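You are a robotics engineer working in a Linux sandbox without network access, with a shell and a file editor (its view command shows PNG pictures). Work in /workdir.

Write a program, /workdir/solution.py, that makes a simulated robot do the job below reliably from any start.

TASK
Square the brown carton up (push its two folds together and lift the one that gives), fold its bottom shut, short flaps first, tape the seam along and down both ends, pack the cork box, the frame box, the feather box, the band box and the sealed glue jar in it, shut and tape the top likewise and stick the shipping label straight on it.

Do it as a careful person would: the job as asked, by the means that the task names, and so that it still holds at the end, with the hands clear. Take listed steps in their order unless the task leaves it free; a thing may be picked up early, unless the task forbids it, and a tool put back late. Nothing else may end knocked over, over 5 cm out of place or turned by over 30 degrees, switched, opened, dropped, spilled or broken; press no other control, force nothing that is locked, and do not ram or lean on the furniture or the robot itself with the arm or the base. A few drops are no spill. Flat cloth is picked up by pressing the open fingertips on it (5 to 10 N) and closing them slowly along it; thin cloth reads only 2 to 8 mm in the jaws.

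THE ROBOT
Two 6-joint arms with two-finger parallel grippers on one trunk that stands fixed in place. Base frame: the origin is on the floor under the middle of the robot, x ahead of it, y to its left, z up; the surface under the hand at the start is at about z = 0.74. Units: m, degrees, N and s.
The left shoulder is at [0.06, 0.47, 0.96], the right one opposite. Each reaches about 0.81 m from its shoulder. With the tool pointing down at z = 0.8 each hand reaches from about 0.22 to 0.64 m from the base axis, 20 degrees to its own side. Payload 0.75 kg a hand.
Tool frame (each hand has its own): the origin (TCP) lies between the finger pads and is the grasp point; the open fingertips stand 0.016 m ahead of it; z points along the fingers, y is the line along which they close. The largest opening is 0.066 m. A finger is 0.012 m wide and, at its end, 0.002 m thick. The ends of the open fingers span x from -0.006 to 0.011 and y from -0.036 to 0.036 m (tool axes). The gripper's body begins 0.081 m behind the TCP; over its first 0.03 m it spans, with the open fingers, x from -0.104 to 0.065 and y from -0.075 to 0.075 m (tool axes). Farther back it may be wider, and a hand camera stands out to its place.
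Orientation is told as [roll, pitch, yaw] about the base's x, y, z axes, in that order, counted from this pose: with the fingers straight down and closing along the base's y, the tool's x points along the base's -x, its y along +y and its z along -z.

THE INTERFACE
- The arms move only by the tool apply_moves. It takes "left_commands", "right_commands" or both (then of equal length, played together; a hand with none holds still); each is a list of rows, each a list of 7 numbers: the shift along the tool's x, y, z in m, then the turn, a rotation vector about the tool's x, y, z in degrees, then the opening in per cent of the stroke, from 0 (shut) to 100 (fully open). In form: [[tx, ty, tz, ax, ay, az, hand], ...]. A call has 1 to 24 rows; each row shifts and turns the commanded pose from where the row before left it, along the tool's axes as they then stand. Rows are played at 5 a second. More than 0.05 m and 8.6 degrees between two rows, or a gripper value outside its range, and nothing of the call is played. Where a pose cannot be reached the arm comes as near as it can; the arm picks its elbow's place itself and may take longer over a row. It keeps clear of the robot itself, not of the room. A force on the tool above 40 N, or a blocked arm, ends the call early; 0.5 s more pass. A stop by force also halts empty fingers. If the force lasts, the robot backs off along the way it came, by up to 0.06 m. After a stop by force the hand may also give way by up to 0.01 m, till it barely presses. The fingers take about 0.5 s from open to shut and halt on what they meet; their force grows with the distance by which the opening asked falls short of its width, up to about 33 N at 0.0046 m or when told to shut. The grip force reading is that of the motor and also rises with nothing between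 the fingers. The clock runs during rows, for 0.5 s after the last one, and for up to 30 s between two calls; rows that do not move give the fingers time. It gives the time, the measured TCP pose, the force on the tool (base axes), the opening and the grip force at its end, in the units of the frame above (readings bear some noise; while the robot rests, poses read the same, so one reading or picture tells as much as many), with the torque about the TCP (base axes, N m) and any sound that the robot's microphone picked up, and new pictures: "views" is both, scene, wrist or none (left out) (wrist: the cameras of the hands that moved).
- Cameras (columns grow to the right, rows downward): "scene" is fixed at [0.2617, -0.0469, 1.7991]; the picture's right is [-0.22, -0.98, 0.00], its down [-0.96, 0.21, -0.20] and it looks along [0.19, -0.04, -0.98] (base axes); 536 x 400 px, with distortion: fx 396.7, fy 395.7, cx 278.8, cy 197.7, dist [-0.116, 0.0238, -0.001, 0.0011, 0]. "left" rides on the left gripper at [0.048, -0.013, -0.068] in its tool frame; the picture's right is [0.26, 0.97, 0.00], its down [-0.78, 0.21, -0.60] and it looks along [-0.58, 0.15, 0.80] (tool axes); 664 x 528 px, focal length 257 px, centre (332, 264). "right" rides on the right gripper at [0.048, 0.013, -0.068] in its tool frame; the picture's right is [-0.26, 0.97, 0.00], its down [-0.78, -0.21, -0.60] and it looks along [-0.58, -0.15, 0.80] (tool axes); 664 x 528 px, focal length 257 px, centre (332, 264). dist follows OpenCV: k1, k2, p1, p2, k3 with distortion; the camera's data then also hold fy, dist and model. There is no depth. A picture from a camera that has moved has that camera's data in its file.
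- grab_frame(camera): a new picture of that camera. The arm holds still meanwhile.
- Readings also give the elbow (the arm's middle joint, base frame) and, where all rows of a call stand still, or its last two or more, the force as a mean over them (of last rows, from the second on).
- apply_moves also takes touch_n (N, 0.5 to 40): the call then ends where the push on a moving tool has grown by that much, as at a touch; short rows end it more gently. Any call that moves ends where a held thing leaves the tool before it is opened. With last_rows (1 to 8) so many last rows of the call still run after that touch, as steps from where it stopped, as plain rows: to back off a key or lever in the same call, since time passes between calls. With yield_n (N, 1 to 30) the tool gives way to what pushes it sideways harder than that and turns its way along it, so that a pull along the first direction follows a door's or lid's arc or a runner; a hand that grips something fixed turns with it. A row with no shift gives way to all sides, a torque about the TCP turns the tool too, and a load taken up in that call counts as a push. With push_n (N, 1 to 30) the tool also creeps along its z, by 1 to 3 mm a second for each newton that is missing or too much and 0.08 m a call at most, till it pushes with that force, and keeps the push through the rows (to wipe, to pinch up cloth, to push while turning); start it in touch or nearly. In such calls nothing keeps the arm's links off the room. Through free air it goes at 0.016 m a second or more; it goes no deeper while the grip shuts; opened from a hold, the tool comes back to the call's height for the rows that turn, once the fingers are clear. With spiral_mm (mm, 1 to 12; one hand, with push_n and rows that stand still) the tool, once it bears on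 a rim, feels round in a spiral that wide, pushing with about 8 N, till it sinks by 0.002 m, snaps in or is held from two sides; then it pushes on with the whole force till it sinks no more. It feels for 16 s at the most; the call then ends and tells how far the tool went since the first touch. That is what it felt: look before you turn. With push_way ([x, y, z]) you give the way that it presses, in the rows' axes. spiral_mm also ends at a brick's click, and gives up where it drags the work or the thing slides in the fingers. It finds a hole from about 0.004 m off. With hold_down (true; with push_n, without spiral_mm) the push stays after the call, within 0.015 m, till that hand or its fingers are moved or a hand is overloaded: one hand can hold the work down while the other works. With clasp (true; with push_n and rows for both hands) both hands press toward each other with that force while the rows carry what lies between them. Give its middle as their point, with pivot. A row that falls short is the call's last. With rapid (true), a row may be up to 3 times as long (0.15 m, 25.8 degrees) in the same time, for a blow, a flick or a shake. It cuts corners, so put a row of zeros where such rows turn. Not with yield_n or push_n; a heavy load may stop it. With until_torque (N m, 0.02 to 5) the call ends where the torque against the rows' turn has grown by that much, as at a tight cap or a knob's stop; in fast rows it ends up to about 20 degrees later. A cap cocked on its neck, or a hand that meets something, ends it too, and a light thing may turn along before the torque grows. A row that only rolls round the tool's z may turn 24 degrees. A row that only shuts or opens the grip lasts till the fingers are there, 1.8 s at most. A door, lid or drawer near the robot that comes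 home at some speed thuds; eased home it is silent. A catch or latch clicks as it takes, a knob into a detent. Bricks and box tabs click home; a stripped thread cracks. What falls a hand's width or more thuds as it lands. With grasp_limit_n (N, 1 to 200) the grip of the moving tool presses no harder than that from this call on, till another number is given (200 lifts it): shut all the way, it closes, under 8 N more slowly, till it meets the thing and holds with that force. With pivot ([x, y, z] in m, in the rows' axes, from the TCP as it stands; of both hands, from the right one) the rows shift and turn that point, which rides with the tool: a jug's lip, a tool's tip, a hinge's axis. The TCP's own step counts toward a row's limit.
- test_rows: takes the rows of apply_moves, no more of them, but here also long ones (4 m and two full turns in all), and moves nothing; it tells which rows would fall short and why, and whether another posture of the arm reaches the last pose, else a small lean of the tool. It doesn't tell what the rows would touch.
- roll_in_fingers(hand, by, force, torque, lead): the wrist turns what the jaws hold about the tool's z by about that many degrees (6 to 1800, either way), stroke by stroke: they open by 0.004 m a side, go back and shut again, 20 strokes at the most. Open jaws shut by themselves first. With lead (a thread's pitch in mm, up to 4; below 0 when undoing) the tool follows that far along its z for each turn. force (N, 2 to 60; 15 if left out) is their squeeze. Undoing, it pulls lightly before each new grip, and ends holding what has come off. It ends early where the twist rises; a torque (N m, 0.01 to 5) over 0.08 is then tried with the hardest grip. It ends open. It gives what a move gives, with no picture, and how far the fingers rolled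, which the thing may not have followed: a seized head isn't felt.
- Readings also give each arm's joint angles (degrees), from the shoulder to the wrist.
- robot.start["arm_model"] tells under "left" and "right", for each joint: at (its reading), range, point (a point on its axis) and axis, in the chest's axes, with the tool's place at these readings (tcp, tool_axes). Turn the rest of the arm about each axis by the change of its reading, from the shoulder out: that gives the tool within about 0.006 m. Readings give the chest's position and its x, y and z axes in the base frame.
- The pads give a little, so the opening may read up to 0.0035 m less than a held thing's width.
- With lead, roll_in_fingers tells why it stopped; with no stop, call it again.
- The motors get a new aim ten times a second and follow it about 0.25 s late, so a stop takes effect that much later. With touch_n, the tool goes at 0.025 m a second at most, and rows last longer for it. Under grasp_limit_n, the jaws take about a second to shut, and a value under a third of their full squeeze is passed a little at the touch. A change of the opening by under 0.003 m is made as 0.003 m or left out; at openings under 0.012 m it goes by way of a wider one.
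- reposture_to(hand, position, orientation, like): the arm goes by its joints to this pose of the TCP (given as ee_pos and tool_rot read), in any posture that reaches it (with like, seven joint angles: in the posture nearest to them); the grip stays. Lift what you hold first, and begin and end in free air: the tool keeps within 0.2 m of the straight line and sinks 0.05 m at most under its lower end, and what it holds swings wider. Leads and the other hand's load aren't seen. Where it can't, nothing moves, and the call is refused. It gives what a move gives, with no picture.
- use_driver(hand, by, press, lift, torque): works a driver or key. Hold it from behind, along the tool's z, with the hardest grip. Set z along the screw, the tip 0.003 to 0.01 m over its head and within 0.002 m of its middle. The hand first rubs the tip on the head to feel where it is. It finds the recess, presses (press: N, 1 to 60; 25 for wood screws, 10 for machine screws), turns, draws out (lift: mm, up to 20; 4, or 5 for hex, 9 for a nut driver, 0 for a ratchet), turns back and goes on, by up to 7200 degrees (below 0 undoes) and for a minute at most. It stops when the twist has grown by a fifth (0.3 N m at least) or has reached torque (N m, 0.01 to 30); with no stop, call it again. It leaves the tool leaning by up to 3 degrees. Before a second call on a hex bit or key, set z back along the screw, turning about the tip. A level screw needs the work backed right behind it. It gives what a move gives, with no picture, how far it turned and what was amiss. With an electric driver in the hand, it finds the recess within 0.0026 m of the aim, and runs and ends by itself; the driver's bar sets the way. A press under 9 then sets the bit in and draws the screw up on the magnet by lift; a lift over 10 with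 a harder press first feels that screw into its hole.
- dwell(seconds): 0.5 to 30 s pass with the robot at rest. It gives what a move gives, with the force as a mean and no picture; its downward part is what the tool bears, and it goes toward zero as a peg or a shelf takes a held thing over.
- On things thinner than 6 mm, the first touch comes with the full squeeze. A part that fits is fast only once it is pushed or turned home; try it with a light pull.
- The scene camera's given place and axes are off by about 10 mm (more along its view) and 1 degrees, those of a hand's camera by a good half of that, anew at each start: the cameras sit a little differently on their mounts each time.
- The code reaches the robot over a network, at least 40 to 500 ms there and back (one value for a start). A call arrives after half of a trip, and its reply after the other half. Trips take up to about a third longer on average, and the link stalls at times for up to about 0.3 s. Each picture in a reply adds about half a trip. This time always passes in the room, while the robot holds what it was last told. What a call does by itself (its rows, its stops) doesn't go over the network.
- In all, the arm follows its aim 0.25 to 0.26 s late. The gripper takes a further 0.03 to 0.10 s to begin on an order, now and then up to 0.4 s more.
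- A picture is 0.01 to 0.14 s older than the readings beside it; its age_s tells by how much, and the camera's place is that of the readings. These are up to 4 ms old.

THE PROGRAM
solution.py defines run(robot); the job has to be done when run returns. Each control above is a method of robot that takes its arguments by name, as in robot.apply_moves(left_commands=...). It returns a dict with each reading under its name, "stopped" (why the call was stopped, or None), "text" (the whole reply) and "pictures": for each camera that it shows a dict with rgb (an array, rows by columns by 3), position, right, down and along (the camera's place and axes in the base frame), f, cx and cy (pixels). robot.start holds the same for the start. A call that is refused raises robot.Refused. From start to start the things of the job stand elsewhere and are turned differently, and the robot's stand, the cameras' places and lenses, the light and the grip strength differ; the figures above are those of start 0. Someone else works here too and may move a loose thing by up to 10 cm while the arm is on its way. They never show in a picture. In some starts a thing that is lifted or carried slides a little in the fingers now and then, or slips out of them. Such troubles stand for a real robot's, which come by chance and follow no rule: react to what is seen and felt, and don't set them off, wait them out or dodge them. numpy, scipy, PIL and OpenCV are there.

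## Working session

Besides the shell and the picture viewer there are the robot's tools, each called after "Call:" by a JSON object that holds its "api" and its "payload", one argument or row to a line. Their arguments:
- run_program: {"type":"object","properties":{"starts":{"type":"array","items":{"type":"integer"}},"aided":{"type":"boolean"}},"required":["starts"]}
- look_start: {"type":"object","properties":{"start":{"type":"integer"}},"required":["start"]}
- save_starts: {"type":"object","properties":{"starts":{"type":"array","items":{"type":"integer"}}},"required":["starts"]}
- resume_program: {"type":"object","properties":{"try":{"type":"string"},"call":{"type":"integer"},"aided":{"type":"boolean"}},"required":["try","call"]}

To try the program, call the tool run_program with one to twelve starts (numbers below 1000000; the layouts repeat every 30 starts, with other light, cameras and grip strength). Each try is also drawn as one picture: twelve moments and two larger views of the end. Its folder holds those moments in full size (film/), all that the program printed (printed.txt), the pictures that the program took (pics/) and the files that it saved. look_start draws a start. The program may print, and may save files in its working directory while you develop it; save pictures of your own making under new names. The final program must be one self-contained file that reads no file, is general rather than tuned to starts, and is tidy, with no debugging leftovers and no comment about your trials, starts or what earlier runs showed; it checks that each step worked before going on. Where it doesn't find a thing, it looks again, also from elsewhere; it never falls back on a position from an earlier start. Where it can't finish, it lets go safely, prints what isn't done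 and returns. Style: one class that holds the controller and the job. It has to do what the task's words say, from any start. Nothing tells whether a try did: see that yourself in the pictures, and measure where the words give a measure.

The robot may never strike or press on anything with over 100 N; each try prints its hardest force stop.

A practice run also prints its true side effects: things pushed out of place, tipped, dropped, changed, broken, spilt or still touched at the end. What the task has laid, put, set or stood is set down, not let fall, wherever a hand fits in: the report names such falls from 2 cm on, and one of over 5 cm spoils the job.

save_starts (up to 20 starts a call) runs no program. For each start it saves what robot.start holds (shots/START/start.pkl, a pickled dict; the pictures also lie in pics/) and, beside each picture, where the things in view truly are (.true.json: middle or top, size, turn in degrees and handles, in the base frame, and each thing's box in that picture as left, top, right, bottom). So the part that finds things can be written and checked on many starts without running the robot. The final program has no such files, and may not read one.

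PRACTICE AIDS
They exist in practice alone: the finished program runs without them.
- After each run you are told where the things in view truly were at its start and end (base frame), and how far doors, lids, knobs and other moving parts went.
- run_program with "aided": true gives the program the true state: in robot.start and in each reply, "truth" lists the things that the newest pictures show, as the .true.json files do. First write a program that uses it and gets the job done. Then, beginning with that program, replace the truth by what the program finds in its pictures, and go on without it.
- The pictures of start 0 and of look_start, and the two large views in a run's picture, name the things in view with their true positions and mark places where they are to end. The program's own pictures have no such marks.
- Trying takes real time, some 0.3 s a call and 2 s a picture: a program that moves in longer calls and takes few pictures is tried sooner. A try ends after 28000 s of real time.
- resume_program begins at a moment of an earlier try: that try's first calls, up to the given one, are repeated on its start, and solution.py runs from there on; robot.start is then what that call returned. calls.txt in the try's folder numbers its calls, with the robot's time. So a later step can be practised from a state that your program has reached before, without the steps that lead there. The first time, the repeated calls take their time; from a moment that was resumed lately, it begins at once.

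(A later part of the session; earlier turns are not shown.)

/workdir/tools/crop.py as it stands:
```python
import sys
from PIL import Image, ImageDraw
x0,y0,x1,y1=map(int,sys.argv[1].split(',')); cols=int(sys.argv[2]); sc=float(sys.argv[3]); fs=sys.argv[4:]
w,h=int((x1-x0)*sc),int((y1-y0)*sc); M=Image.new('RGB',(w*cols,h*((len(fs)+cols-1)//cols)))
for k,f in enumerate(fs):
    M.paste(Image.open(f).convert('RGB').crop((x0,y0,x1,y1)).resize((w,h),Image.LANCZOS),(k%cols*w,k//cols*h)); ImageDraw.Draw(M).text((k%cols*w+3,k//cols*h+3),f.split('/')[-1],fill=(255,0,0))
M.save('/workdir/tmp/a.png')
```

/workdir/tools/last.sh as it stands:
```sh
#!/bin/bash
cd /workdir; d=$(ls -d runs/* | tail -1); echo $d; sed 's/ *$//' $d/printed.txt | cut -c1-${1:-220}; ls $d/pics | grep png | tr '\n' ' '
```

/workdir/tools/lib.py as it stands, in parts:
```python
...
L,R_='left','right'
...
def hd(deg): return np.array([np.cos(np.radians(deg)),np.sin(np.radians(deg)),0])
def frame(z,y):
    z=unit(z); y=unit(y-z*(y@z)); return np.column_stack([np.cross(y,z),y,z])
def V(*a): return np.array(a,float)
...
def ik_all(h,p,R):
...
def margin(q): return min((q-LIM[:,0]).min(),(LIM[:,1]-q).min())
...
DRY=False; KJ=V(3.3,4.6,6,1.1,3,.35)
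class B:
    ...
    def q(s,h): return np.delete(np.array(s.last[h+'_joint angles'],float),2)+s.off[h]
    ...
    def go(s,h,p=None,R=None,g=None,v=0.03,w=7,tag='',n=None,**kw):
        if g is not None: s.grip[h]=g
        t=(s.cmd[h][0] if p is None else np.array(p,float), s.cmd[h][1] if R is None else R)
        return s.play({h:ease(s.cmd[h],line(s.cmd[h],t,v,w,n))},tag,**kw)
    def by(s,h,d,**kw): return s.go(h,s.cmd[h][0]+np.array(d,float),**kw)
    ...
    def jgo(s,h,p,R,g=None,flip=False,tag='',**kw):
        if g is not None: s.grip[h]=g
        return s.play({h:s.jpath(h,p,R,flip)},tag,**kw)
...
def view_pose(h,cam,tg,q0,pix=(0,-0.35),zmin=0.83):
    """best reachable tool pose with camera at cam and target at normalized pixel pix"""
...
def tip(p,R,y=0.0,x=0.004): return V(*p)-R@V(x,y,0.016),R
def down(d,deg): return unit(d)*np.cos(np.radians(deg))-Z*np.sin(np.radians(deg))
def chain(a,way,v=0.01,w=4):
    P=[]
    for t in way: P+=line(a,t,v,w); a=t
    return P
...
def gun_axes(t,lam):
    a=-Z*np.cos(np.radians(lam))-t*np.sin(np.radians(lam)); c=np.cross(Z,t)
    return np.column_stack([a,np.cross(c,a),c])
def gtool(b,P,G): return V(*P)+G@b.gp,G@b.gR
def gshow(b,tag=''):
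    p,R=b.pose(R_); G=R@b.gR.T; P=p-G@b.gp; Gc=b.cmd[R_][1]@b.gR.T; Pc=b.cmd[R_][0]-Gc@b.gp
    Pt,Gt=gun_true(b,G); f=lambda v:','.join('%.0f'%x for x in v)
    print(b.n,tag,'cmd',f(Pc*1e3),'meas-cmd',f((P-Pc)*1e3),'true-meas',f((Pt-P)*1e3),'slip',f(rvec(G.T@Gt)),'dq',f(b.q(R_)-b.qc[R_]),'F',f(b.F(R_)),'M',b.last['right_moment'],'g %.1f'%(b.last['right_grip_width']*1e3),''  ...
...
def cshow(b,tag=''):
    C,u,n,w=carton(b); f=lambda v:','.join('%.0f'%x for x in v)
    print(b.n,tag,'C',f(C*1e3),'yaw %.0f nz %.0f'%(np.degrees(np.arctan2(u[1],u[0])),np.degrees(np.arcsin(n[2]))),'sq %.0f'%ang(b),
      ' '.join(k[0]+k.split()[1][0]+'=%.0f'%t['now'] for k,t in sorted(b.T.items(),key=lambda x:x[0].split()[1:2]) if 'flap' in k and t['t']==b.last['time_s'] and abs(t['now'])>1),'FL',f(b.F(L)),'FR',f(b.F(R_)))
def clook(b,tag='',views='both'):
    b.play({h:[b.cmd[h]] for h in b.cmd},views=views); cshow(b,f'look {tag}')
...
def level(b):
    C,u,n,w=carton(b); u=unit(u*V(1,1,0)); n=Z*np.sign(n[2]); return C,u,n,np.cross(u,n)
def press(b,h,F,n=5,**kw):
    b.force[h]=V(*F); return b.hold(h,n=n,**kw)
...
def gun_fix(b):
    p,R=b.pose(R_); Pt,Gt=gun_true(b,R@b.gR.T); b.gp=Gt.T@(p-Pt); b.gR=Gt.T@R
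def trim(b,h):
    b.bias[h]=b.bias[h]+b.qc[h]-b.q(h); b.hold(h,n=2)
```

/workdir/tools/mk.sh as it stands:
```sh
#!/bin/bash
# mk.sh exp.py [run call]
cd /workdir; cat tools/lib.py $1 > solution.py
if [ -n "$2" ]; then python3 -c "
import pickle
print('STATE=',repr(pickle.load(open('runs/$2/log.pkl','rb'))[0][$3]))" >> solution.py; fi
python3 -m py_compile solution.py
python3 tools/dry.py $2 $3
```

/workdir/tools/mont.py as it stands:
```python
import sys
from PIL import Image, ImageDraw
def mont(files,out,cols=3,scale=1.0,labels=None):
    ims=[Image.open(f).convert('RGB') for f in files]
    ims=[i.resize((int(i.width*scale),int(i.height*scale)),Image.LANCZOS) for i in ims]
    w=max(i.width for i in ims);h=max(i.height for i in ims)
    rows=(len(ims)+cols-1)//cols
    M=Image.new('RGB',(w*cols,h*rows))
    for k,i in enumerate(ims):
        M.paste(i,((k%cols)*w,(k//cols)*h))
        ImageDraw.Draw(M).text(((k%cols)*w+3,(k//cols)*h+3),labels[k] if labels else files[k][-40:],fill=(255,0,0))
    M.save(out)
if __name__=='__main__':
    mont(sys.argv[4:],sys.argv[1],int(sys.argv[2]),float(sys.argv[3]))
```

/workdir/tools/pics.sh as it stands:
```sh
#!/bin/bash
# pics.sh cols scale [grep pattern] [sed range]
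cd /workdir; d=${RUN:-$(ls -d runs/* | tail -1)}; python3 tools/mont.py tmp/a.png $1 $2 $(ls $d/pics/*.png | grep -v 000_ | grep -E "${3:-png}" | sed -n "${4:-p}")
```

View /workdir/tmp/a.png

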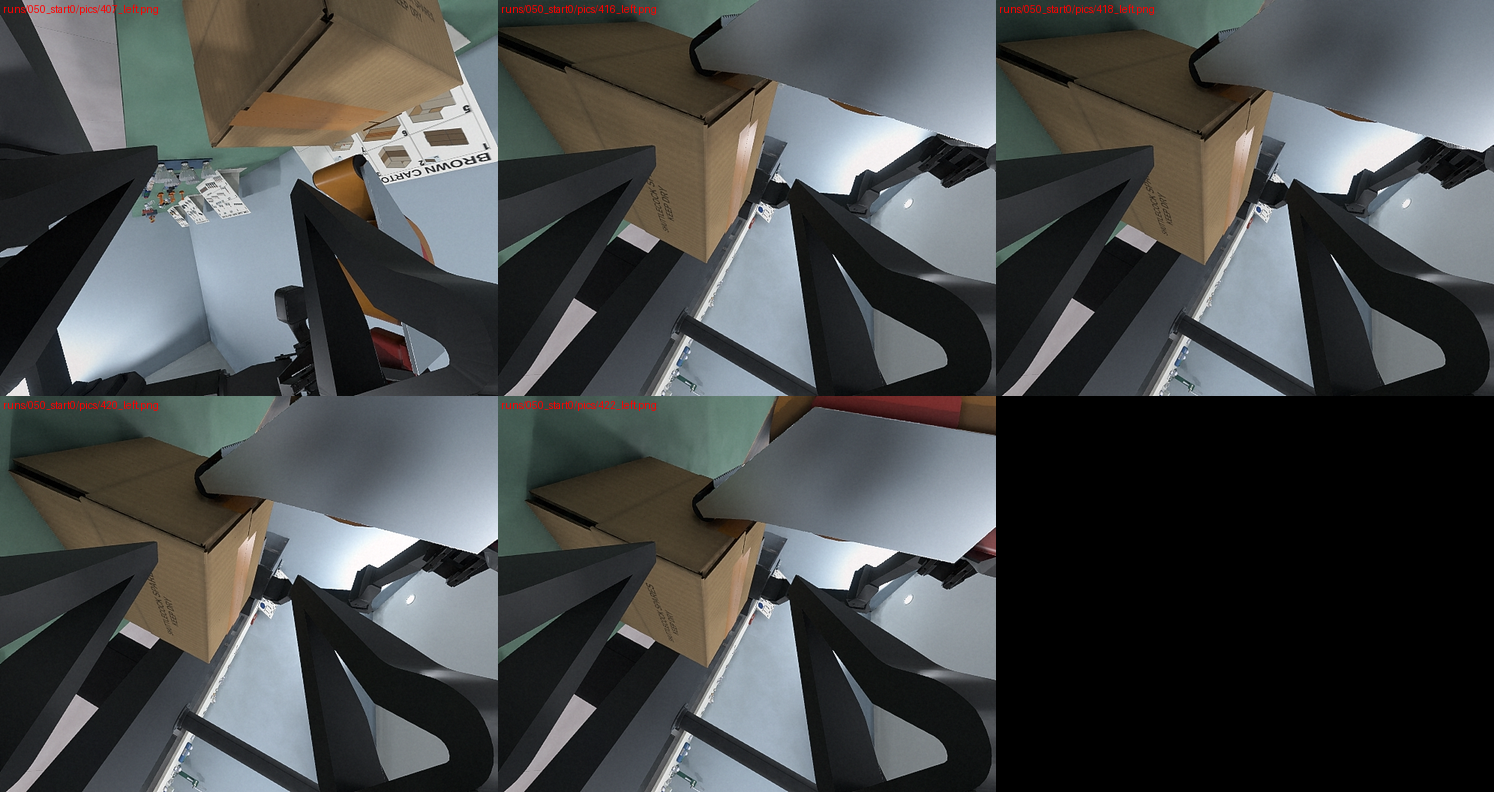

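```bash
cd /workdir; python3 tools/crop.py 260,60,480,210 1 4 runs/050_start0/pics/407_left.png
```

```text
(no output)
```

View /workdir/tmp/a.png

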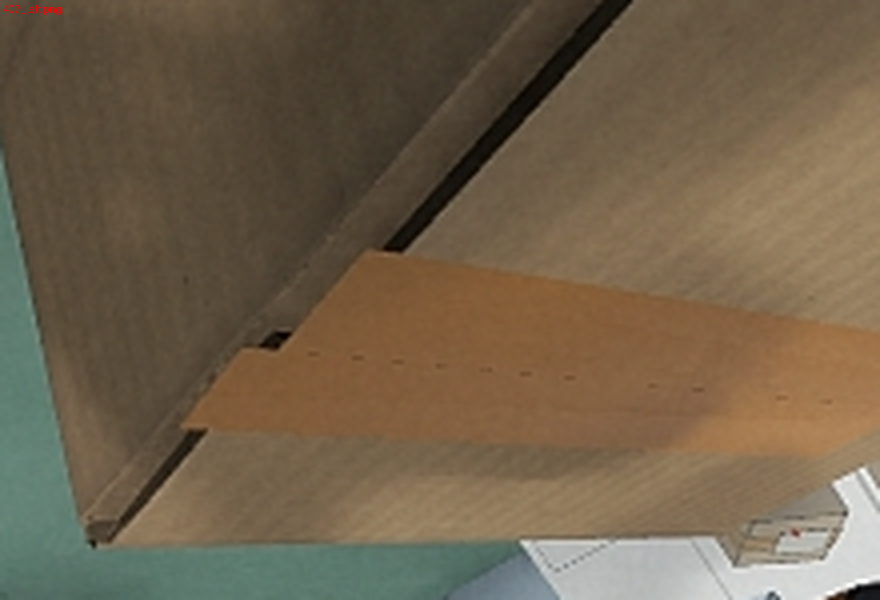

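```bash
cd /workdir; cat > exp/e34.py <<'E'
def main(b):
    b.verbose=False
    C,u,n,w=level(b); T=C+0.0523*Z
    def at(s,z,lam,y=0): return gtool(b,T+s*u+z*Z+y*w,gun_axes(u,lam))
    clook(b,views='scene')
    if not DRY: gun_fix(b)
    b.fat[R_]=b.gR.T@-b.gp
    b.by(L,0.12*Y+0.05*Z)
    b.go(R_,*at(0.085,0.09,10,0.13)); b.go(R_,*at(0.085,-0.06,10,0.13)); b.go(R_,*at(0.095,-0.06,10,0.025),v=0.008); b.by(R_,-0.02*Y); b.by(R_,0.16*Z); clook(b,views='scene')
    C,u,n,w=level(b); T=C+0.0523*Z
    if DRY: u=hd(150); w=np.cross(u,n); T=V(.42,-.08,.92)
    b.jgo(L,*view_pose(L,T+0.17*u-0.17*w+0.05*Z,T+0.1*u,b.q(L),zmin=0.85,pix=(0,-0.55)),flip=None)
    b.go(R_,*at(-0.093,0.075,10)); trim(b,R_); clook(b); gshow(b)
    b.go(R_,*at(-0.093,0.0125,10),v=0.008); gshow(b); cshow(b)
    for F in (2,4,6,8,10,12): press(b,R_,-F*Z); gshow(b,F); cshow(b)
    b.go(R_,*at(0.1,0.0125,10),v=0.006); press(b,R_,0*Z); gshow(b); clook(b)
E
tools/mk.sh exp/e34.py 045_start0 282
```

```text
DRY ERR RuntimeError('unreachable  right row 26 [ 0.3648 -0.037   1.1235] [ 56.3196   1.1114  93.3943  -7.8102  29.8447 175.2306]') [171, 348, 141, 99]
```

```bash
cd /workdir; cat > tmp/s1.py <<'E'
import sys; sys.path.insert(0,'tools')
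from lib import *
class b: pass
def path(T,u,l0,l1):
    at=lambda s,z,l: gtool(b,T+s*u+z*Z,gun_axes(u,l))
    W=[at(-.119,-.04,l0),at(-.119,0,l0),at(-.1,.0125,10),at(.1,.0125,10),at(.119,0,(l1+10)/2),at(.119,0,l1),at(.119,-.06,l1),at(.119,-.06,35)]
    return [W[0]]+chain(W[0],W[1:],0.04,10)
def sc(P):
    best=-99
    for k in (0,1):
        m=99; prev=None
        for t in P:
            Q=ik_all(R_,*t)
            if not Q: return -99
            q=Q[k]; m=min(m,margin(q),(q[2]-25)*0.7,abs(q[4])*1.5-8)
            if prev is not None and np.abs(q-prev).max()>150: m=-50
            prev=q
            if m<-5: break
        best=max(best,m)
    return best
for name,gR in (('A',frame(down(X,54),Y)),('B30',frame(down(X,30),-Y)),('B50',frame(down(X,50),-Y))):
  b.gp=V(-0.188,0.0315,0); b.gR=gR
  for l0,l1 in ((5,60),(-30,75)):
    print(name,l0,l1)
    for x,y in ((.38,-.1),(.45,-.1),(.38,0),(.45,0)):
        print('  ',x,y,' '.join('%d:%d'%(th,m) for th in range(0,360,15) for m in [min(sc(path(V(x,y,z),hd(th),l0,l1)) for z in (.92,.847))] if m>0))
E
python3 tmp/s1.py
```

```text
A 5 60
   0.38 -0.1 
   0.45 -0.1 
   0.38 0 
   0.45 0 
A -30 75
   0.38 -0.1 
   0.45 -0.1 
   0.38 0 
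   0.45 0 
B30 5 60
   0.38 -0.1 150:27 165:16
   0.45 -0.1 150:7
   0.38 0 
   0.45 0 
B30 -30 75
   0.38 -0.1 
   0.45 -0.1 
   0.38 0 
   0.45 0 
B50 5 60
   0.38 -0.1 135:16 150:25 165:19 180:9
   0.45 -0.1 135:21 150:28 165:13
   0.38 0 150:20 165:19
   0.45 0 150:16
B50 -30 75
   0.38 -0.1 135:5 150:22
   0.45 -0.1 135:7
   0.38 0 150:6
   0.45 0 
```

```bash
cd /workdir; cat > exp/e34.py <<'E'
def main(b):
    b.verbose=False
    C,u,n,w=level(b); T=C+0.0523*Z
    def at(s,z,lam,y=0): return gtool(b,T+s*u+z*Z+y*w,gun_axes(u,lam))
    clook(b,views='scene')
    if not DRY: gun_fix(b)
    b.fat[R_]=b.gR.T@-b.gp
    b.by(L,0.06*Y+0.02*Z); b.jgo(L,*view_pose(L,T-0.19*u-0.15*w+0.07*Z,T-0.1*u,b.q(L),zmin=0.85,pix=(0,-0.55)),flip=None)
    b.go(R_,*at(-0.093,0.075,24)); trim(b,R_); clook(b); gshow(b)
    b.go(R_,*at(-0.093,0.0125,14),v=0.008); gshow(b); cshow(b)
    for F in (2,4,6,8,10,12): press(b,R_,-F*Z); gshow(b,F); cshow(b)
    b.go(R_,*at(-0.03,0.0125,10),v=0.006); clook(b,views='wrist')
    b.go(R_,*at(0.1,0.0125,10),v=0.006); press(b,R_,0*Z); gshow(b); clook(b,views='wrist')
E
tools/mk.sh exp/e34.py 045_start0 282
```

```text
DRY ERR TypeError('Value after * must be an iterable, not NoneType') [171, 340]
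```

```bash
cd /workdir; sed -i 's/T-0.19\*u-0.15\*w+0.07\*Z/T-0.17*u-0.17*w+0.06*Z/' exp/e34.py; tools/mk.sh exp/e34.py 045_start0 282
```

```text
(no output)
```

Call:
{"api": "resume_program", "payload": {
  "try": "045_start0",
  "call": 282,
  "aided": true
}}

```text
start 0: the program ran to its end; ended at 606 s after 18 calls; force stops 0; side effects: order gun is still touched; picture: runs/051_start0/film.png
truly, at the start (base frame, m): brown carton middle [0.39, -0.174, 0.742], turned -68.0 degrees; cork box middle [0.325, 0.031, 0.753], turned 174.0 degrees; brown carton inside top [0.348, -0.191, 0.818], turned -68.0 degrees; frame box middle [0.448, 0.032, 0.76], turned 171.0 degrees; feather box middle [0.336, 0.216, 0.755], turned 150.0 degrees; band box middle [0.481, 0.24, 0.754], turned 179.0 degrees; sealed glue jar middle [0.467, 0.149, 0.759], turned -27.0 degrees; shipping label middle [0.568, 0.125, 0.815], turned -110.0 degrees; brown carton left bottom flap middle [0.3, -0.178, 0.748], turned to 0.0 degrees (shut 90.0, open 0.0); brown carton left wall middle [0.378, -0.146, 0.748], turned to 2.0 degrees (shut 90.0, open 0.0); brown carton front bottom flap middle [0.307, -0.208, 0.742], turned to 0.0 degrees (shut 90.0, open 0.0); brown carton left top flap middle [0.457, -0.115, 0.748], turned to 0.0 degrees (shut 90.0, open 0.0); brown carton front top flap middle [0.472, -0.141, 0.742], turned to 0.0 degrees (shut 90.0, open 0.0); brown carton back bottom flap middle [0.363, -0.347, 0.751], turned to 0.0 degrees (shut 90.0, open 0.0); brown carton back wall middle [0.446, -0.313, 0.751], turned to 178.0 degrees (shut 90.0, open 0.0); label feeder middle [0.593, 0.116, 0.777], turned -110.0 degrees
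truly, at the end (base frame, m): brown carton middle [0.427, -0.028, 0.866], turned -179.0 degrees; cork box middle [0.315, 0.128, 0.753], turned 159.0 degrees; brown carton inside top [0.428, -0.105, 0.911], turned -179.0 degrees; frame box middle [0.393, 0.291, 0.76], turned 172.0 degrees; feather box middle [0.336, 0.216, 0.755], turned 150.0 degrees; band box middle [0.481, 0.24, 0.754], turned 179.0 degrees; sealed glue jar middle [0.467, 0.149, 0.759], turned -27.0 degrees; shipping label middle [0.568, 0.125, 0.815], turned -110.0 degrees; red tape gun middle [0.349, -0.104, 1.085], turned 12.0 degrees; brown carton left bottom flap middle [0.494, -0.103, 0.911], turned to 93.7 degrees (shut 90.0, open 0.0); brown carton front bottom flap middle [0.427, -0.066, 0.92], turned to 85.0 degrees (shut 90.0, open 0.0); brown carton left wall middle [0.532, -0.104, 0.866], turned to 87.4 degrees (shut 90.0, open 0.0); brown carton back bottom flap middle [0.422, -0.155, 0.944], turned to 44.2 degrees (shut 90.0, open 0.0); brown carton left top flap middle [0.532, -0.104, 0.782], turned to -0.7 degrees (shut 90.0, open 0.0); brown carton front top flap middle [0.427, -0.029, 0.778], turned to 0.9 degrees (shut 90.0, open 0.0); brown carton right bottom flap middle [0.356, -0.108, 0.913], turned to 90.3 degrees (shut 90.0, open 0.0)
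truly, parts that move: brown carton left bottom flap turns from 90 (shut) to 0 (open) degrees: 0 at the start, 0 to 93.7 on the way, 93.7 at the end; brown carton left wall turns from 90 (shut) to 0 (open) degrees: 2 at the start, 2 to 87.5 on the way, 87.4 at the end; brown carton front bottom flap turns from 90 (shut) to 0 (open) degrees: 0 at the start, 0 to 90.4 on the way, 85 at the end; brown carton left top flap turns from 90 (shut) to 0 (open) degrees: 0 at the start, -0.7 to 0 on the way, -0.7 at the end; brown carton front top flap turns from 90 (shut) to 0 (open) degrees: 0 at the start, 0 to 2.8 on the way, 0.9 at the end; brown carton back bottom flap turns from 90 (shut) to 0 (open) degrees: 0 at the start, 0 to 90.3 on the way, 44.2 at the end; brown carton back wall turns from 90 (shut) to 0 (open) degrees: 178 at the start, 92.5 to 178 on the way, 92.6 at the end; brown carton right bottom flap turns from 90 (shut) to 0 (open) degrees: 90.3 at the start, 90.3 to 90.8 on the way, 90.3 at the end
```

```bash
cd /workdir; tools/last.sh 150 | head -40; tools/pics.sh 2 1 'left' '3,$p'
```

```text
runs/051_start0
283 look  C 429,-106,868 yaw -179 nz -90 sq 87 lb=94 fb=53 bb=53 rb=90 ft=2 FL -11,8,-1 FR -6,1,-8
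288 look  C 429,-107,868 yaw -179 nz -90 sq 87 lb=94 fb=53 bb=53 rb=90 ft=2 FL -14,7,-1 FR -2,-2,-8
288  cmd 522,-105,996 meas-cmd 0,0,-13 true-meas 1,1,1 slip -0,0,0 dq 0,1,0,-0,-0,0 F -2,-2,-8 M [-0.13, 0.26, 0.11] g 21.5
289  cmd 522,-105,933 meas-cmd 2,2,5 true-meas -1,8,1 slip 2,2,-0 dq -0,-0,-0,0,-0,-0 F -10,-4,-5 M [-0.06, -0.05, -0.16] g 21.5
289  C 430,-107,868 yaw -179 nz -90 sq 87 lb=94 fb=86 bb=53 rb=90 ft=1 FL -15,7,-0 FR -10,-4,-5
290 2 cmd 522,-105,933 meas-cmd 1,2,4 true-meas -2,9,1 slip 2,2,-0 dq -0,-0,-0,0,-0,-0 F 1,1,2 M [0.02, 0.07, -0.06] g 21.5
290  C 430,-107,868 yaw -179 nz -90 sq 87 lb=94 fb=87 bb=53 rb=90 ft=1 FL -14,8,-0 FR 1,1,2
291 4 cmd 522,-105,933 meas-cmd 0,-0,1 true-meas -1,7,-0 slip 0,2,0 dq -0,-0,0,0,-0,0 F -7,-2,1 M [0.25, -0.09, -0.12] g 21.5
291  C 430,-107,868 yaw -179 nz -90 sq 87 lb=94 fb=90 bb=53 rb=90 ft=1 FL -15,8,0 FR -7,-2,1
292 6 cmd 522,-105,933 meas-cmd -0,-1,0 true-meas -0,7,1 slip 0,2,0 dq -0,-0,0,0,-0,0 F 0,1,5 M [-0.11, 0.04, -0.03] g 21.5
292  C 430,-107,868 yaw -179 nz -90 sq 87 lb=94 fb=90 bb=53 rb=90 ft=1 FL -15,8,-0 FR 0,1,5
293 8 cmd 522,-105,933 meas-cmd -0,0,-0 true-meas 0,7,1 slip 0,2,0 dq -0,-0,0,0,-0,-0 F 3,1,10 M [-0.19, 0.07, 0.2] g 21.5
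293  C 430,-107,868 yaw -179 nz -90 sq 87 lb=94 fb=90 bb=53 rb=90 ft=1 FL -14,8,-0 FR 3,1,10
294 10 cmd 522,-105,933 meas-cmd -0,-0,-0 true-meas -2,7,1 slip 0,2,-0 dq -0,-0,0,0,0,-0 F -6,-2,7 M [0.35, -0.33, -0.14] g 21.5
294  C 430,-108,868 yaw -179 nz -90 sq 87 lb=94 fb=90 bb=53 rb=91 FL -14,8,0 FR -6,-2,7
295 12 cmd 522,-105,933 meas-cmd -0,-0,-0 true-meas -2,7,1 slip 0,2,-0 dq -0,-0,0,0,0,-0 F 1,1,12 M [0.02, 0.01, 0.1] g 21.5
295  C 430,-108,868 yaw -179 nz -90 sq 87 lb=94 fb=90 bb=53 rb=91 FL -16,8,-1 FR 1,1,12
297 look  C 430,-108,868 yaw -179 nz -90 sq 87 lb=94 fb=90 bb=46 rb=91 FL -15,8,0 FR 8,3,8
299  cmd 329,-109,933 meas-cmd 2,2,5 true-meas -0,4,2 slip -0,1,0 dq 0,-0,-0,0,-0,-0 F 1,1,-5 M [-0.03, 0.16, 0.07] g 21.5
300 look  C 430,-108,868 yaw -179 nz -90 sq 87 lb=94 fb=85 bb=44 rb=90 FL -15,8,0 FR 2,0,-4

349_scene.png 354_left.png 354_right.png 354_scene.png 363_left.png 363_right.png 366_left.png 366_right.png 
```

View /workdir/tmp/a.png

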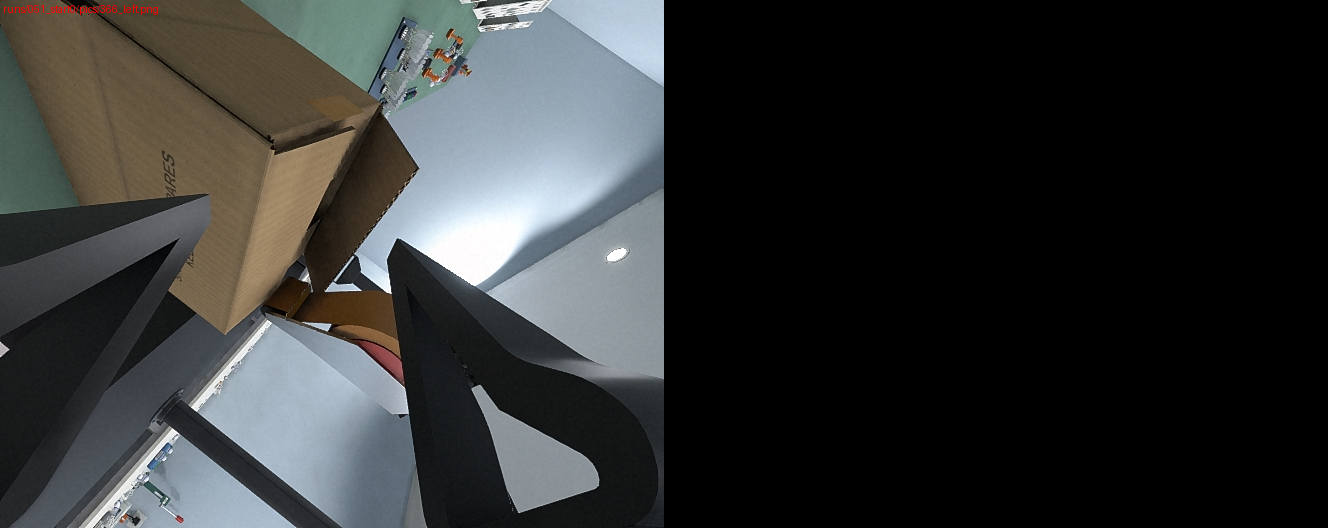

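```bash
cd /workdir; python3 tools/crop.py 200,20,440,180 1 4 runs/051_start0/pics/354_left.png; cat exp/e26.py exp/e27.py; for r in 043 044; do sed 's/ *$//' runs/${r}_start0/printed.txt | cut -c1-170; done
```

```text
def main(b):
    b.verbose=False
    C,u,n,w=level(b); T=C+0.0523*Z
    def at(s,z,lam): return gtool(b,T+s*u+z*Z,gun_axes(u,lam))
    b.jgo(R_,*gtool(b,T-0.145*u+0.16*w-0.03*Z,gun_axes(u,10)),flip=None); b.go(R_,*at(-0.145,-0.05,10),v=0.015); clook(b); gshow(b)
    if not DRY: gun_fix(b)
    b.fat[R_]=b.gR.T@-b.gp
    for s in (-0.135,-0.127,-0.121,-0.116,-0.111): b.go(R_,*at(s,-0.05,10),v=0.004); gshow(b); cshow(b)
    clook(b)
    for z in (-0.035,-0.02,-0.005): b.go(R_,*at(-0.113,z,20+z*200),v=0.004); gshow(b); cshow(b)
    b.go(R_,*at(-0.108,0.003,20),v=0.004,w=3); b.go(R_,*at(-0.095,0.005,25),v=0.004,w=3); clook(b); gshow(b)
    b.go(R_,*at(-0.07,0.005,25),v=0.004,w=3); clook(b); gshow(b); print(list(b.T))
def main(b):
    b.verbose=False
    C,u,n,w=level(b); T=C+0.0523*Z
    def at(s,z,lam): return gtool(b,T+s*u+z*Z,gun_axes(u,lam))
    for s in (-0.06,-0.05,-0.04,-0.03): b.go(R_,*at(s,0.002,25),v=0.004,w=3); gshow(b)
    press(b,L,0*Z); b.by(L,0.03*Z-0.03*w); b.by(L,0.03*Z-0.1*w); clook(b)
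    b.jgo(L,*view_pose(L,T-0.12*u-0.16*w+0.08*Z,T-0.08*u,b.q(L),zmin=0.86,pix=(0,-0.5)),flip=None); clook(b); gshow(b)
    for s in (-0.01,0.01,0.03,0.05,0.07): b.go(R_,*at(s,0.002,25),v=0.004,w=3); gshow(b); cshow(b)
    clook(b)
249 look  C 430,-111,868 yaw -178 nz -90 sq 88 lb=94 fb=90 bb=90 rb=91 FL 3,-5,24 FR -12,-6,-6
249  cmd 575,-105,871 meas-cmd -3,-3,-14 true-meas -2,-13,0 slip -0,-1,-2 dq 0,1,0,-0,0,0 F -12,-6,-6 M [0.03, 0.27, 0.19] g 21.8
250  cmd 565,-106,871 meas-cmd -4,-5,-22 true-meas -2,1,0 slip 1,0,-1 dq 0,2,-0,-1,0,0 F 13,6,-3 M [-0.05, 0.19, 0.1] g 21.8
250  C 430,-111,868 yaw -178 nz -90 sq 88 lb=94 fb=90 bb=90 rb=91 FL 2,-5,24 FR 13,6,-3
251  cmd 557,-106,871 meas-cmd -3,-5,-22 true-meas -2,1,0 slip 1,0,-0 dq -0,2,-0,-1,0,0 F 14,7,-1 M [-0.1, 0.25, 0.21] g 21.8
251  C 430,-111,868 yaw -178 nz -90 sq 88 lb=94 fb=90 bb=90 rb=91 FL 2,-5,24 FR 14,7,-1
252  cmd 551,-106,871 meas-cmd 0,-6,-22 true-meas 0,-3,-0 slip -3,-0,-0 dq -0,2,0,-1,-0,-1 F 14,6,-3 M [-0.08, 0.02, 0.15] g 21.8
252  C 430,-111,868 yaw -178 nz -90 sq 88 lb=94 fb=90 bb=90 rb=91 FL -0,-5,24 FR 14,6,-3
253  cmd 546,-106,871 meas-cmd 4,-8,-21 true-meas 2,-1,-1 slip -1,-0,1 dq -0,2,0,-1,-0,-1 F 16,6,-4 M [-0.1, -0.09, 0.19] g 21.8
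253  C 430,-111,868 yaw -178 nz -90 sq 88 lb=94 fb=90 bb=90 rb=91 FL 1,-4,24 FR 16,6,-4
254  cmd 541,-107,871 meas-cmd 5,-9,-20 true-meas 3,-1,0 slip -1,-0,1 dq -0,2,0,-1,-0,-1 F 16,6,-3 M [-0.07, -0.2, 0.1] g 21.8
254  C 430,-111,868 yaw -178 nz -90 sq 88 lb=94 fb=90 bb=90 rb=91 FL 1,-5,25 FR 16,6,-3
255 look  C 430,-111,868 yaw -178 nz -90 sq 88 lb=94 fb=90 bb=90 rb=91 FL 2,-4,24 FR 15,5,-2
256  cmd 543,-107,886 meas-cmd 5,-10,-21 true-meas 5,-1,-1 slip -1,-0,1 dq -0,1,1,-1,-1,-1 F 14,6,-3 M [-0.04, -0.16, 0.11] g 21.8
256  C 430,-111,868 yaw -178 nz -90 sq 88 lb=94 fb=90 bb=90 rb=91 FL 1,-4,24 FR 14,6,-3
257  cmd 543,-107,901 meas-cmd 4,-8,-19 true-meas 5,-1,-1 slip -2,0,1 dq -0,2,-0,-1,-0,-1 F 13,6,-4 M [0.07, -0.06, 0.04] g 21.8
257  C 430,-111,868 yaw -178 nz -90 sq 88 lb=94 fb=90 bb=90 rb=91 FL 1,-4,24 FR 13,6,-4
258  cmd 543,-107,916 meas-cmd 3,-7,-19 true-meas 5,-1,-0 slip -2,-0,1 dq -0,2,0,-1,-0,-0 F 12,5,-2 M [0.05, 0.11, 0.14] g 21.8
258  C 430,-111,868 yaw -178 nz -90 sq 88 lb=94 fb=90 bb=90 rb=91 FL 2,-4,24 FR 12,5,-2
NOTE 260 ['heard: rip']
261 look  C 430,-111,868 yaw -178 nz -90 sq 88 lb=94 fb=90 bb=90 rb=91 FL 0,-4,24 FR 14,4,-5
261  cmd 525,-107,926 meas-cmd 12,-11,-15 true-meas 11,0,3 slip -0,0,4 dq -1,1,0,-1,-1,-2 F 14,4,-5 M [0.07, -0.49, 0.04] g 21.8
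263 look  C 430,-111,868 yaw -178 nz -90 sq 87 lb=94 fb=90 bb=90 rb=91 FL 1,-4,21 FR 12,4,1
263  cmd 500,-108,926 meas-cmd 12,-7,-3 true-meas 23,-13,8 slip -3,-4,7 dq -0,0,0,-1,-1,-2 F 12,4,1 M [-0.13, -0.56, 0.16] g 22.6
['brown carton', 'cork box', 'inside', 'frame box', 'feather box', 'band box', 'sealed glue jar', 'shipping label', 'left bottom flap', 'left wall', 'front bottom flap', 

264  cmd 490,-108,922 meas-cmd 8,-2,2 true-meas 24,-12,9 slip -2,-4,7 dq -0,-0,0,-0,-0,-2 F 8,3,3 M [-0.1, -0.27, 0.23] g 22.6
265  cmd 480,-109,922 meas-cmd 7,-2,2 true-meas 24,-12,9 slip -3,-3,7 dq -0,-0,0,0,-0,-2 F 8,4,2 M [-0.09, -0.27, 0.19] g 22.6
266  cmd 470,-109,922 meas-cmd 6,-2,2 true-meas 24,-11,10 slip -3,-3,8 dq -0,-0,0,0,-0,-2 F 8,3,3 M [-0.1, -0.26, 0.21] g 22.6
267  cmd 460,-110,922 meas-cmd 6,-1,2 true-meas 25,-13,10 slip -3,-3,8 dq -0,-0,0,0,-0,-2 F 8,4,3 M [-0.03, -0.22, 0.2] g 22.6
271 look  C 429,-104,868 yaw -179 nz -90 sq 87 lb=94 fb=84 bb=90 rb=91 ft=4 FL 4,-8,1 FR 7,3,2
273 look  C 429,-104,868 yaw -179 nz -90 sq 87 lb=94 fb=84 bb=90 rb=91 ft=4 FL -12,7,-2 FR 6,2,3
273  cmd 460,-110,922 meas-cmd 5,-0,3 true-meas 23,-17,9 slip -4,-5,7 dq -0,-0,0,0,-0,-2 F 6,2,3 M [-0.03, -0.21, 0.18] g 22.2
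274  cmd 440,-110,922 meas-cmd 8,-2,2 true-meas 26,-16,10 slip -3,-5,8 dq -0,-0,0,0,-0,-2 F 8,4,2 M [0.1, -0.26, 0.19] g 22.2
274  C 429,-106,868 yaw -179 nz -90 sq 87 lb=94 fb=84 bb=90 rb=91 ft=3 FL -12,7,-1 FR 8,4,2
275  cmd 420,-111,922 meas-cmd 7,-3,2 true-meas 24,-15,11 slip -3,-4,7 dq -0,-0,0,-0,-0,-2 F 8,4,2 M [0.08, -0.25, 0.22] g 22.2
275  C 429,-106,868 yaw -179 nz -90 sq 87 lb=94 fb=84 bb=90 rb=91 ft=3 FL -11,7,0 FR 8,4,2
NOTE 276 ['heard: snap']
276  cmd 400,-112,922 meas-cmd 8,-3,2 true-meas 24,-15,11 slip -3,-4,8 dq -0,0,-0,-1,-0,-1 F 7,4,2 M [0.08, -0.21, 0.19] g 22.2
276  C 429,-106,868 yaw -179 nz -90 sq 87 lb=94 fb=84 bb=90 rb=90 ft=3 FL -11,7,-1 FR 7,4,2
277  cmd 380,-113,922 meas-cmd 8,-2,2 true-meas 25,-15,11 slip -4,-4,7 dq -0,-0,0,0,-0,-2 F 7,4,3 M [0.07, -0.26, 0.21] g 22.2
277  C 429,-106,868 yaw -179 nz -90 sq 87 lb=94 fb=84 bb=90 rb=90 ft=3 FL -11,7,-1 FR 7,4,3
278  cmd 360,-113,922 meas-cmd 7,-2,2 true-meas 25,-16,10 slip -3,-4,7 dq -0,-0,0,-0,-0,-2 F 7,4,2 M [0.13, -0.22, 0.22] g 22.2
278  C 429,-106,868 yaw -179 nz -90 sq 88 lb=94 fb=84 bb=90 rb=90 ft=3 FL -11,7,-2 FR 7,4,2
279 look  C 429,-106,868 yaw -179 nz -90 sq 88 lb=94 fb=84 bb=90 rb=90 ft=3 FL -11,8,-1 FR 7,5,3
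```

View /workdir/tmp/a.png

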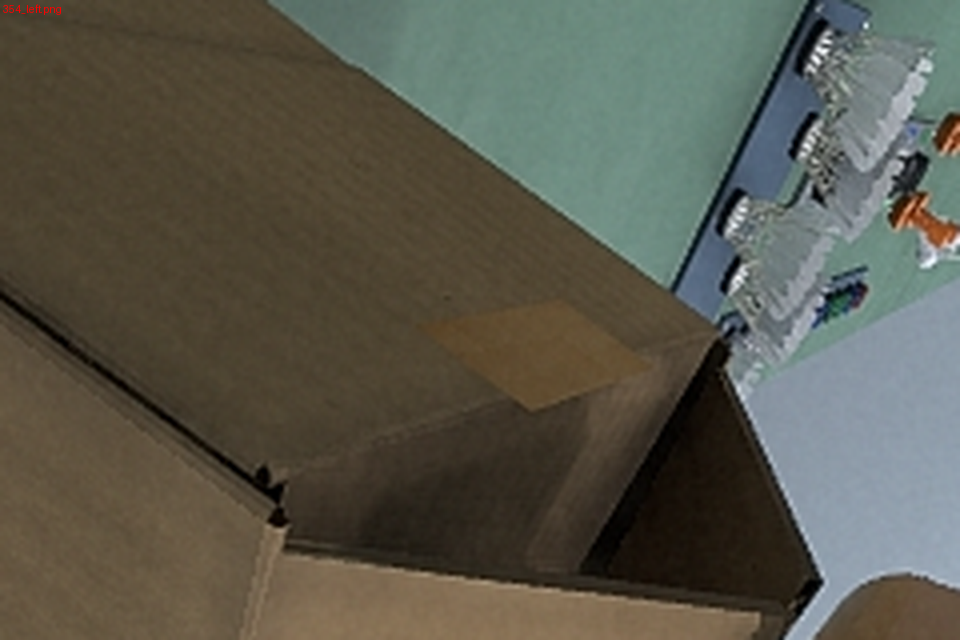

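```bash
cd /workdir
cat exp/e25.py; sed 's/ *$//' runs/042_start0/printed.txt | cut -c1-130 | tail -22
cat > exp/e35.py <<'E'
def main(b):
    b.verbose=False
    C,u,n,w=level(b); T=C+0.0523*Z
    def at(s,z,lam,y=0): return gtool(b,T+s*u+z*Z+y*w,gun_axes(u,lam))
    b.by(R_,-0.006*u)
    R=frame(down(hd(-65),55),hd(25)); p=T+0.04*u-0.062*w
    b.by(L,0.1*Y); b.jgo(L,*tip(p+0.03*Z-0.03*w,R),g=0); b.go(L,*tip(p+0.01*Z,R)); b.go(L,*tip(p,R),v=0.004); press(b,L,-15*Z); clook(b)
    if not DRY: gun_fix(b)
    b.fat[R_]=b.gR.T@-b.gp
    b.go(R_,*at(-0.126,-0.035,-3)); trim(b,R_); b.go(R_,*at(-0.121,-0.035,-3),v=0.002); gshow(b)
    for F in (.5,1,1.5,2,2.5,3,4): press(b,R_,F*u); gshow(b,F)
    clook(b)
E
tools/mk.sh exp/e35.py 050_start0 349
```

```text
def main(b):
    b.verbose=False
    if not DRY: b.sync()
    C,u,n,w=level(b)
    D={L:w,R_:-w}; Rl=frame(down(rot(Z,45)@w,45),np.cross(Z,rot(Z,45)@w))
    def at(h,a,r=0.05,back=0):
        d=D[h]; H=C-0.0767*d+0.0505*Z; e=Z*np.cos(np.radians(a))+d*np.sin(np.radians(a)); o=Z*np.sin(np.radians(a))-d*np.cos(np.radians(a))
        if h==L: return tip(H+r*e+(0.002+back)*o,frame(down(d,52),-Z),y=-0.033)
        return tip(H+r*e+(0.002+back)*o,frame(down(d,38),np.cross(Z,d)),x=0.009 if a>50 else -0.001)
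    b.jgo(R_,*at(R_,-25),g=100); b.jgo(L,*at(L,-25),g=100); b.go(R_,*at(R_,0,0.028))
    for h,r in ((L,0.052),(R_,0.062)):
        b.go(h,*at(h,-15,0.062))
        for a0 in (-10,15,40,65):
            b.play({h:[at(h,a,np.interp(a,(30,90),(0.062,r))) for a in np.arange(a0+5,a0+26,5)]}); cshow(b,a0+25)
        press(b,h,-10*Z+3*w if h==L else -6*Z); clook(b)
    press(b,L,0*Z); b.play({L:[at(L,a) for a in np.arange(90,10,-10)]}); b.by(L,0.03*Z)
    C,u,n,w=level(b); P=C+0.0525*Z+0.065*u
    b.go(L,*tip(P+0.07*Z-0.03*w,Rl,x=0.009)); b.go(L,*tip(P+0.06*Z-0.012*w,Rl,x=0.009)); b.go(L,*tip(P+0.02*Z-0.005*w,Rl,x=0.009),v=0.01); b.go(L,*tip(P,Rl,x=0.009),v=0.005); press(b,L,-13*Z); clook(b)
    press(b,R_,0*Z); b.by(R_,0.05*Z+0.03*w); b.jgo(R_,V(0.35,-0.6,1.05),rpy(0,0,0)); clook(b)
    gun_pick(b)
216 15 C 429,-108,868 yaw -178 nz -90 sq 87 lb=94 fb=10 bb=2 rb=91 bt=1 FL -9,12,0 FR 0,-5,2
217 40 C 431,-111,868 yaw -178 nz -90 sq 87 lb=94 fb=35 bb=3 rb=91 bt=2 FL -7,14,3 FR 1,-5,2
218 65 C 431,-111,868 yaw -178 nz -90 sq 87 lb=94 fb=63 bb=3 rb=91 FL -7,10,6 FR 1,-4,3
219 90 C 431,-109,868 yaw -178 nz -90 sq 87 lb=94 fb=88 bb=2 rb=91 ft=2 FL 5,-2,8 FR -0,-2,1
221 look  C 430,-108,868 yaw -178 nz -90 sq 87 lb=94 fb=90 bb=2 rb=91 ft=2 FL 7,-3,18 FR -0,-2,2
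223 15 C 430,-108,868 yaw -178 nz -90 sq 87 lb=94 fb=90 bb=13 rb=91 ft=2 FL 7,0,18 FR -5,-9,2
224 40 C 430,-108,868 yaw -178 nz -90 sq 87 lb=94 fb=90 bb=41 rb=91 ft=3 FL 6,2,20 FR -5,-12,4
225 65 C 430,-108,868 yaw -178 nz -90 sq 88 lb=94 fb=90 bb=71 rb=91 ft=3 FL 7,0,20 FR -2,-8,4
226 90 C 430,-108,868 yaw -178 nz -90 sq 88 lb=94 fb=90 bb=90 rb=91 ft=3 FL 8,-4,19 FR 1,1,10
228 look  C 430,-108,868 yaw -178 nz -90 sq 88 lb=94 fb=90 bb=90 rb=91 ft=3 FL 8,-5,16 FR -0,-0,18
237 look  C 430,-110,868 yaw -178 nz -90 sq 88 lb=94 fb=90 bb=90 rb=91 FL 2,-5,21 FR 0,-0,18
241 look  C 430,-111,868 yaw -178 nz -90 sq 88 lb=94 fb=90 bb=90 rb=91 bt=2 FL 2,-5,24 FR 2,-1,-2
244 grip cmd 629,-538,771 meas-cmd -4,6,-12 true-meas 4,-7,11 slip -0,-1,-2 dq 0,1,-0,-1,-0,0 F -4,1,3 M [0.01, 0.06, 0.09] g 21.8
245  cmd 629,-538,821 meas-cmd -3,4,-13 true-meas 4,-8,12 slip -0,-1,-2 dq 0,1,-0,-1,-0,0 F -0,-0,-8 M [0.01, 0.22, 0.03] g 21.8
246  cmd 629,-538,1021 meas-cmd -2,1,-14 true-meas 5,-5,13 slip -1,-1,-1 dq 0,1,0,-1,0,-0 F 1,-2,-9 M [-0.19, 0.06, -0.07] g 21.8
```

Call:
{"api": "resume_program", "payload": {
  "try": "050_start0",
  "call": 349,
  "aided": true
}}

```text
start 0: the program ran to its end; ended at 714 s after 18 calls; force stops 0; side effects: order carton front bottom is still touched; order gun is still touched; picture: runs/052_start0/film.png
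truly, at the start (base frame, m): brown carton middle [0.39, -0.174, 0.742], turned -68.0 degrees; cork box middle [0.325, 0.031, 0.753], turned 174.0 degrees; brown carton inside top [0.348, -0.191, 0.818], turned -68.0 degrees; frame box middle [0.448, 0.032, 0.76], turned 171.0 degrees; feather box middle [0.336, 0.216, 0.755], turned 150.0 degrees; band box middle [0.481, 0.24, 0.754], turned 179.0 degrees; sealed glue jar middle [0.467, 0.149, 0.759], turned -27.0 degrees; shipping label middle [0.568, 0.125, 0.815], turned -110.0 degrees; brown carton left bottom flap middle [0.3, -0.178, 0.748], turned to 0.0 degrees (shut 90.0, open 0.0); brown carton left wall middle [0.378, -0.146, 0.748], turned to 2.0 degrees (shut 90.0, open 0.0); brown carton front bottom flap middle [0.307, -0.208, 0.742], turned to 0.0 degrees (shut 90.0, open 0.0); brown carton left top flap middle [0.457, -0.115, 0.748], turned to 0.0 degrees (shut 90.0, open 0.0); brown carton front top flap middle [0.472, -0.141, 0.742], turned to 0.0 degrees (shut 90.0, open 0.0); brown carton back bottom flap middle [0.363, -0.347, 0.751], turned to 0.0 degrees (shut 90.0, open 0.0); brown carton back wall middle [0.446, -0.313, 0.751], turned to 178.0 degrees (shut 90.0, open 0.0); label feeder middle [0.593, 0.116, 0.777], turned -110.0 degrees
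truly, at the end (base frame, m): brown carton middle [0.384, -0.038, 0.866], turned -175.0 degrees; cork box middle [0.315, 0.128, 0.753], turned 159.0 degrees; brown carton inside top [0.391, -0.114, 0.911], turned -175.0 degrees; frame box middle [0.393, 0.291, 0.76], turned 172.0 degrees; feather box middle [0.336, 0.216, 0.755], turned 150.0 degrees; band box middle [0.481, 0.24, 0.754], turned 179.0 degrees; sealed glue jar middle [0.467, 0.149, 0.759], turned -27.0 degrees; shipping label middle [0.568, 0.125, 0.815], turned -110.0 degrees; brown carton front bottom flap middle [0.387, -0.076, 0.917], turned to 90.3 degrees (shut 90.0, open 0.0); red tape gun middle [0.563, -0.093, 1.011], turned -171.0 degrees; brown carton right bottom flap middle [0.319, -0.122, 0.913], turned to 90.7 degrees (shut 90.0, open 0.0); brown carton right wall middle [0.281, -0.123, 0.866], turned to 87.4 degrees (shut 90.0, open 0.0); brown carton back bottom flap middle [0.387, -0.153, 0.917], turned to 90.1 degrees (shut 90.0, open 0.0); brown carton left bottom flap middle [0.456, -0.108, 0.911], turned to 93.6 degrees (shut 90.0, open 0.0); brown carton front top flap middle [0.384, -0.036, 0.778], turned to -2.7 degrees (shut 90.0, open 0.0); brown carton back wall middle [0.39, -0.191, 0.866], turned to 92.6 degrees (shut 90.0, open 0.0)
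truly, parts that move: brown carton left bottom flap turns from 90 (shut) to 0 (open) degrees: 0 at the start, 0 to 93.7 on the way, 93.6 at the end; brown carton left wall turns from 90 (shut) to 0 (open) degrees: 2 at the start, 2 to 87.4 on the way, 87.4 at the end; brown carton front bottom flap turns from 90 (shut) to 0 (open) degrees: 0 at the start, 0 to 90.4 on the way, 90.3 at the end; brown carton left top flap turns from 90 (shut) to 0 (open) degrees: 0 at the start, -0.7 to 0 on the way, -0.7 at the end; brown carton front top flap turns from 90 (shut) to 0 (open) degrees: 0 at the start, -3.1 to 0.8 on the way, -2.7 at the end; brown carton back bottom flap turns from 90 (shut) to 0 (open) degrees: 0 at the start, 0 to 90.1 on the way, 90.1 at the end; brown carton back wall turns from 90 (shut) to 0 (open) degrees: 178 at the start, 92.6 to 178 on the way, 92.6 at the end; brown carton right bottom flap turns from 90 (shut) to 0 (open) degrees: 90.7 at the start, 90.7 to 90.7 on the way, 90.7 at the end
```

```bash
cd /workdir; tools/last.sh 150 | head -40
```

```text
runs/052_start0
356 look  C 392,-117,868 yaw -175 nz -90 sq 87 lb=94 fb=90 bb=90 rb=91 ft=-3 FL 1,-4,28 FR -13,-6,-8
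359  cmd 511,-101,886 meas-cmd 3,1,-9 true-meas -1,-0,-0 slip -1,0,-0 dq -0,2,-1,0,0,-0 F 19,7,-3 M [0.03, 0.0, 0.12] g 21.5
360 0.5 cmd 511,-101,886 meas-cmd 2,0,-11 true-meas 0,1,-0 slip -1,0,0 dq -0,1,-0,0,-0,-1 F 18,7,-2 M [-0.07, -0.22, 0.12] g 21.5
361 1 cmd 511,-101,886 meas-cmd 2,-0,-11 true-meas 0,4,-0 slip 3,0,0 dq -0,1,-0,-0,-0,-1 F 6,2,-6 M [0.15, -0.41, -0.03] g 21.5
362 1.5 cmd 511,-101,886 meas-cmd 2,-0,-11 true-meas -2,4,0 slip 3,0,-0 dq -0,1,-0,-0,-0,-0 F 12,4,-4 M [0.08, -0.45, -0.05] g 21.5
363 2 cmd 511,-101,886 meas-cmd 1,-1,-11 true-meas 1,1,-1 slip -1,0,1 dq -0,1,-0,-0,0,-0 F 1,-1,-8 M [0.12, -0.56, -0.1] g 21.5
364 2.5 cmd 511,-101,886 meas-cmd -0,-1,-11 true-meas 2,1,-1 slip -1,0,1 dq -0,1,-0,-0,0,-0 F 1,-1,-9 M [-0.02, -0.61, -0.1] g 21.5
365 3 cmd 511,-101,886 meas-cmd -1,0,-11 true-meas -0,0,-0 slip -1,0,0 dq 0,1,-0,-0,0,-0 F 14,4,-3 M [-0.04, -0.51, 0.1] g 21.5
366 4 cmd 511,-101,886 meas-cmd -4,-0,-8 true-meas 4,1,-2 slip -1,0,2 dq 0,1,-1,-0,0,1 F -1,-2,-8 M [0.14, -0.73, -0.16] g 21.5
367 look  C 392,-117,868 yaw -175 nz -90 sq 87 lb=94 fb=90 bb=90 rb=91 ft=-3 FL 2,-3,30 FR 4,-1,-7

423_left.png 423_right.png 431_left.png 431_right.png 431_scene.png 442_left.png 442_right.png 442_scene.png 
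```

```bash
cd /workdir; cat > exp/e36.py <<'E'
def main(b):
    b.verbose=False
    C,u,n,w=level(b); T=C+0.0523*Z
    def at(s,z,lam,y=0): return gtool(b,T+s*u+z*Z+y*w,gun_axes(u,lam))
    press(b,R_,0*Z); b.go(R_,*at(0.06,0.14,30)); b.go(R_,*at(0.06,0.03,35)); gshow(b); b.go(R_,*at(0.06,0.018,35),v=0.003); gshow(b)
    for z in np.arange(0.015,-0.02,-0.003):
        b.go(R_,*at(0.06,z,35)); gshow(b)
        if 'rip' in b.last['text']: break
    clook(b)
E
tools/mk.sh exp/e36.py 046_start0 303
```

```text
(no output)
```

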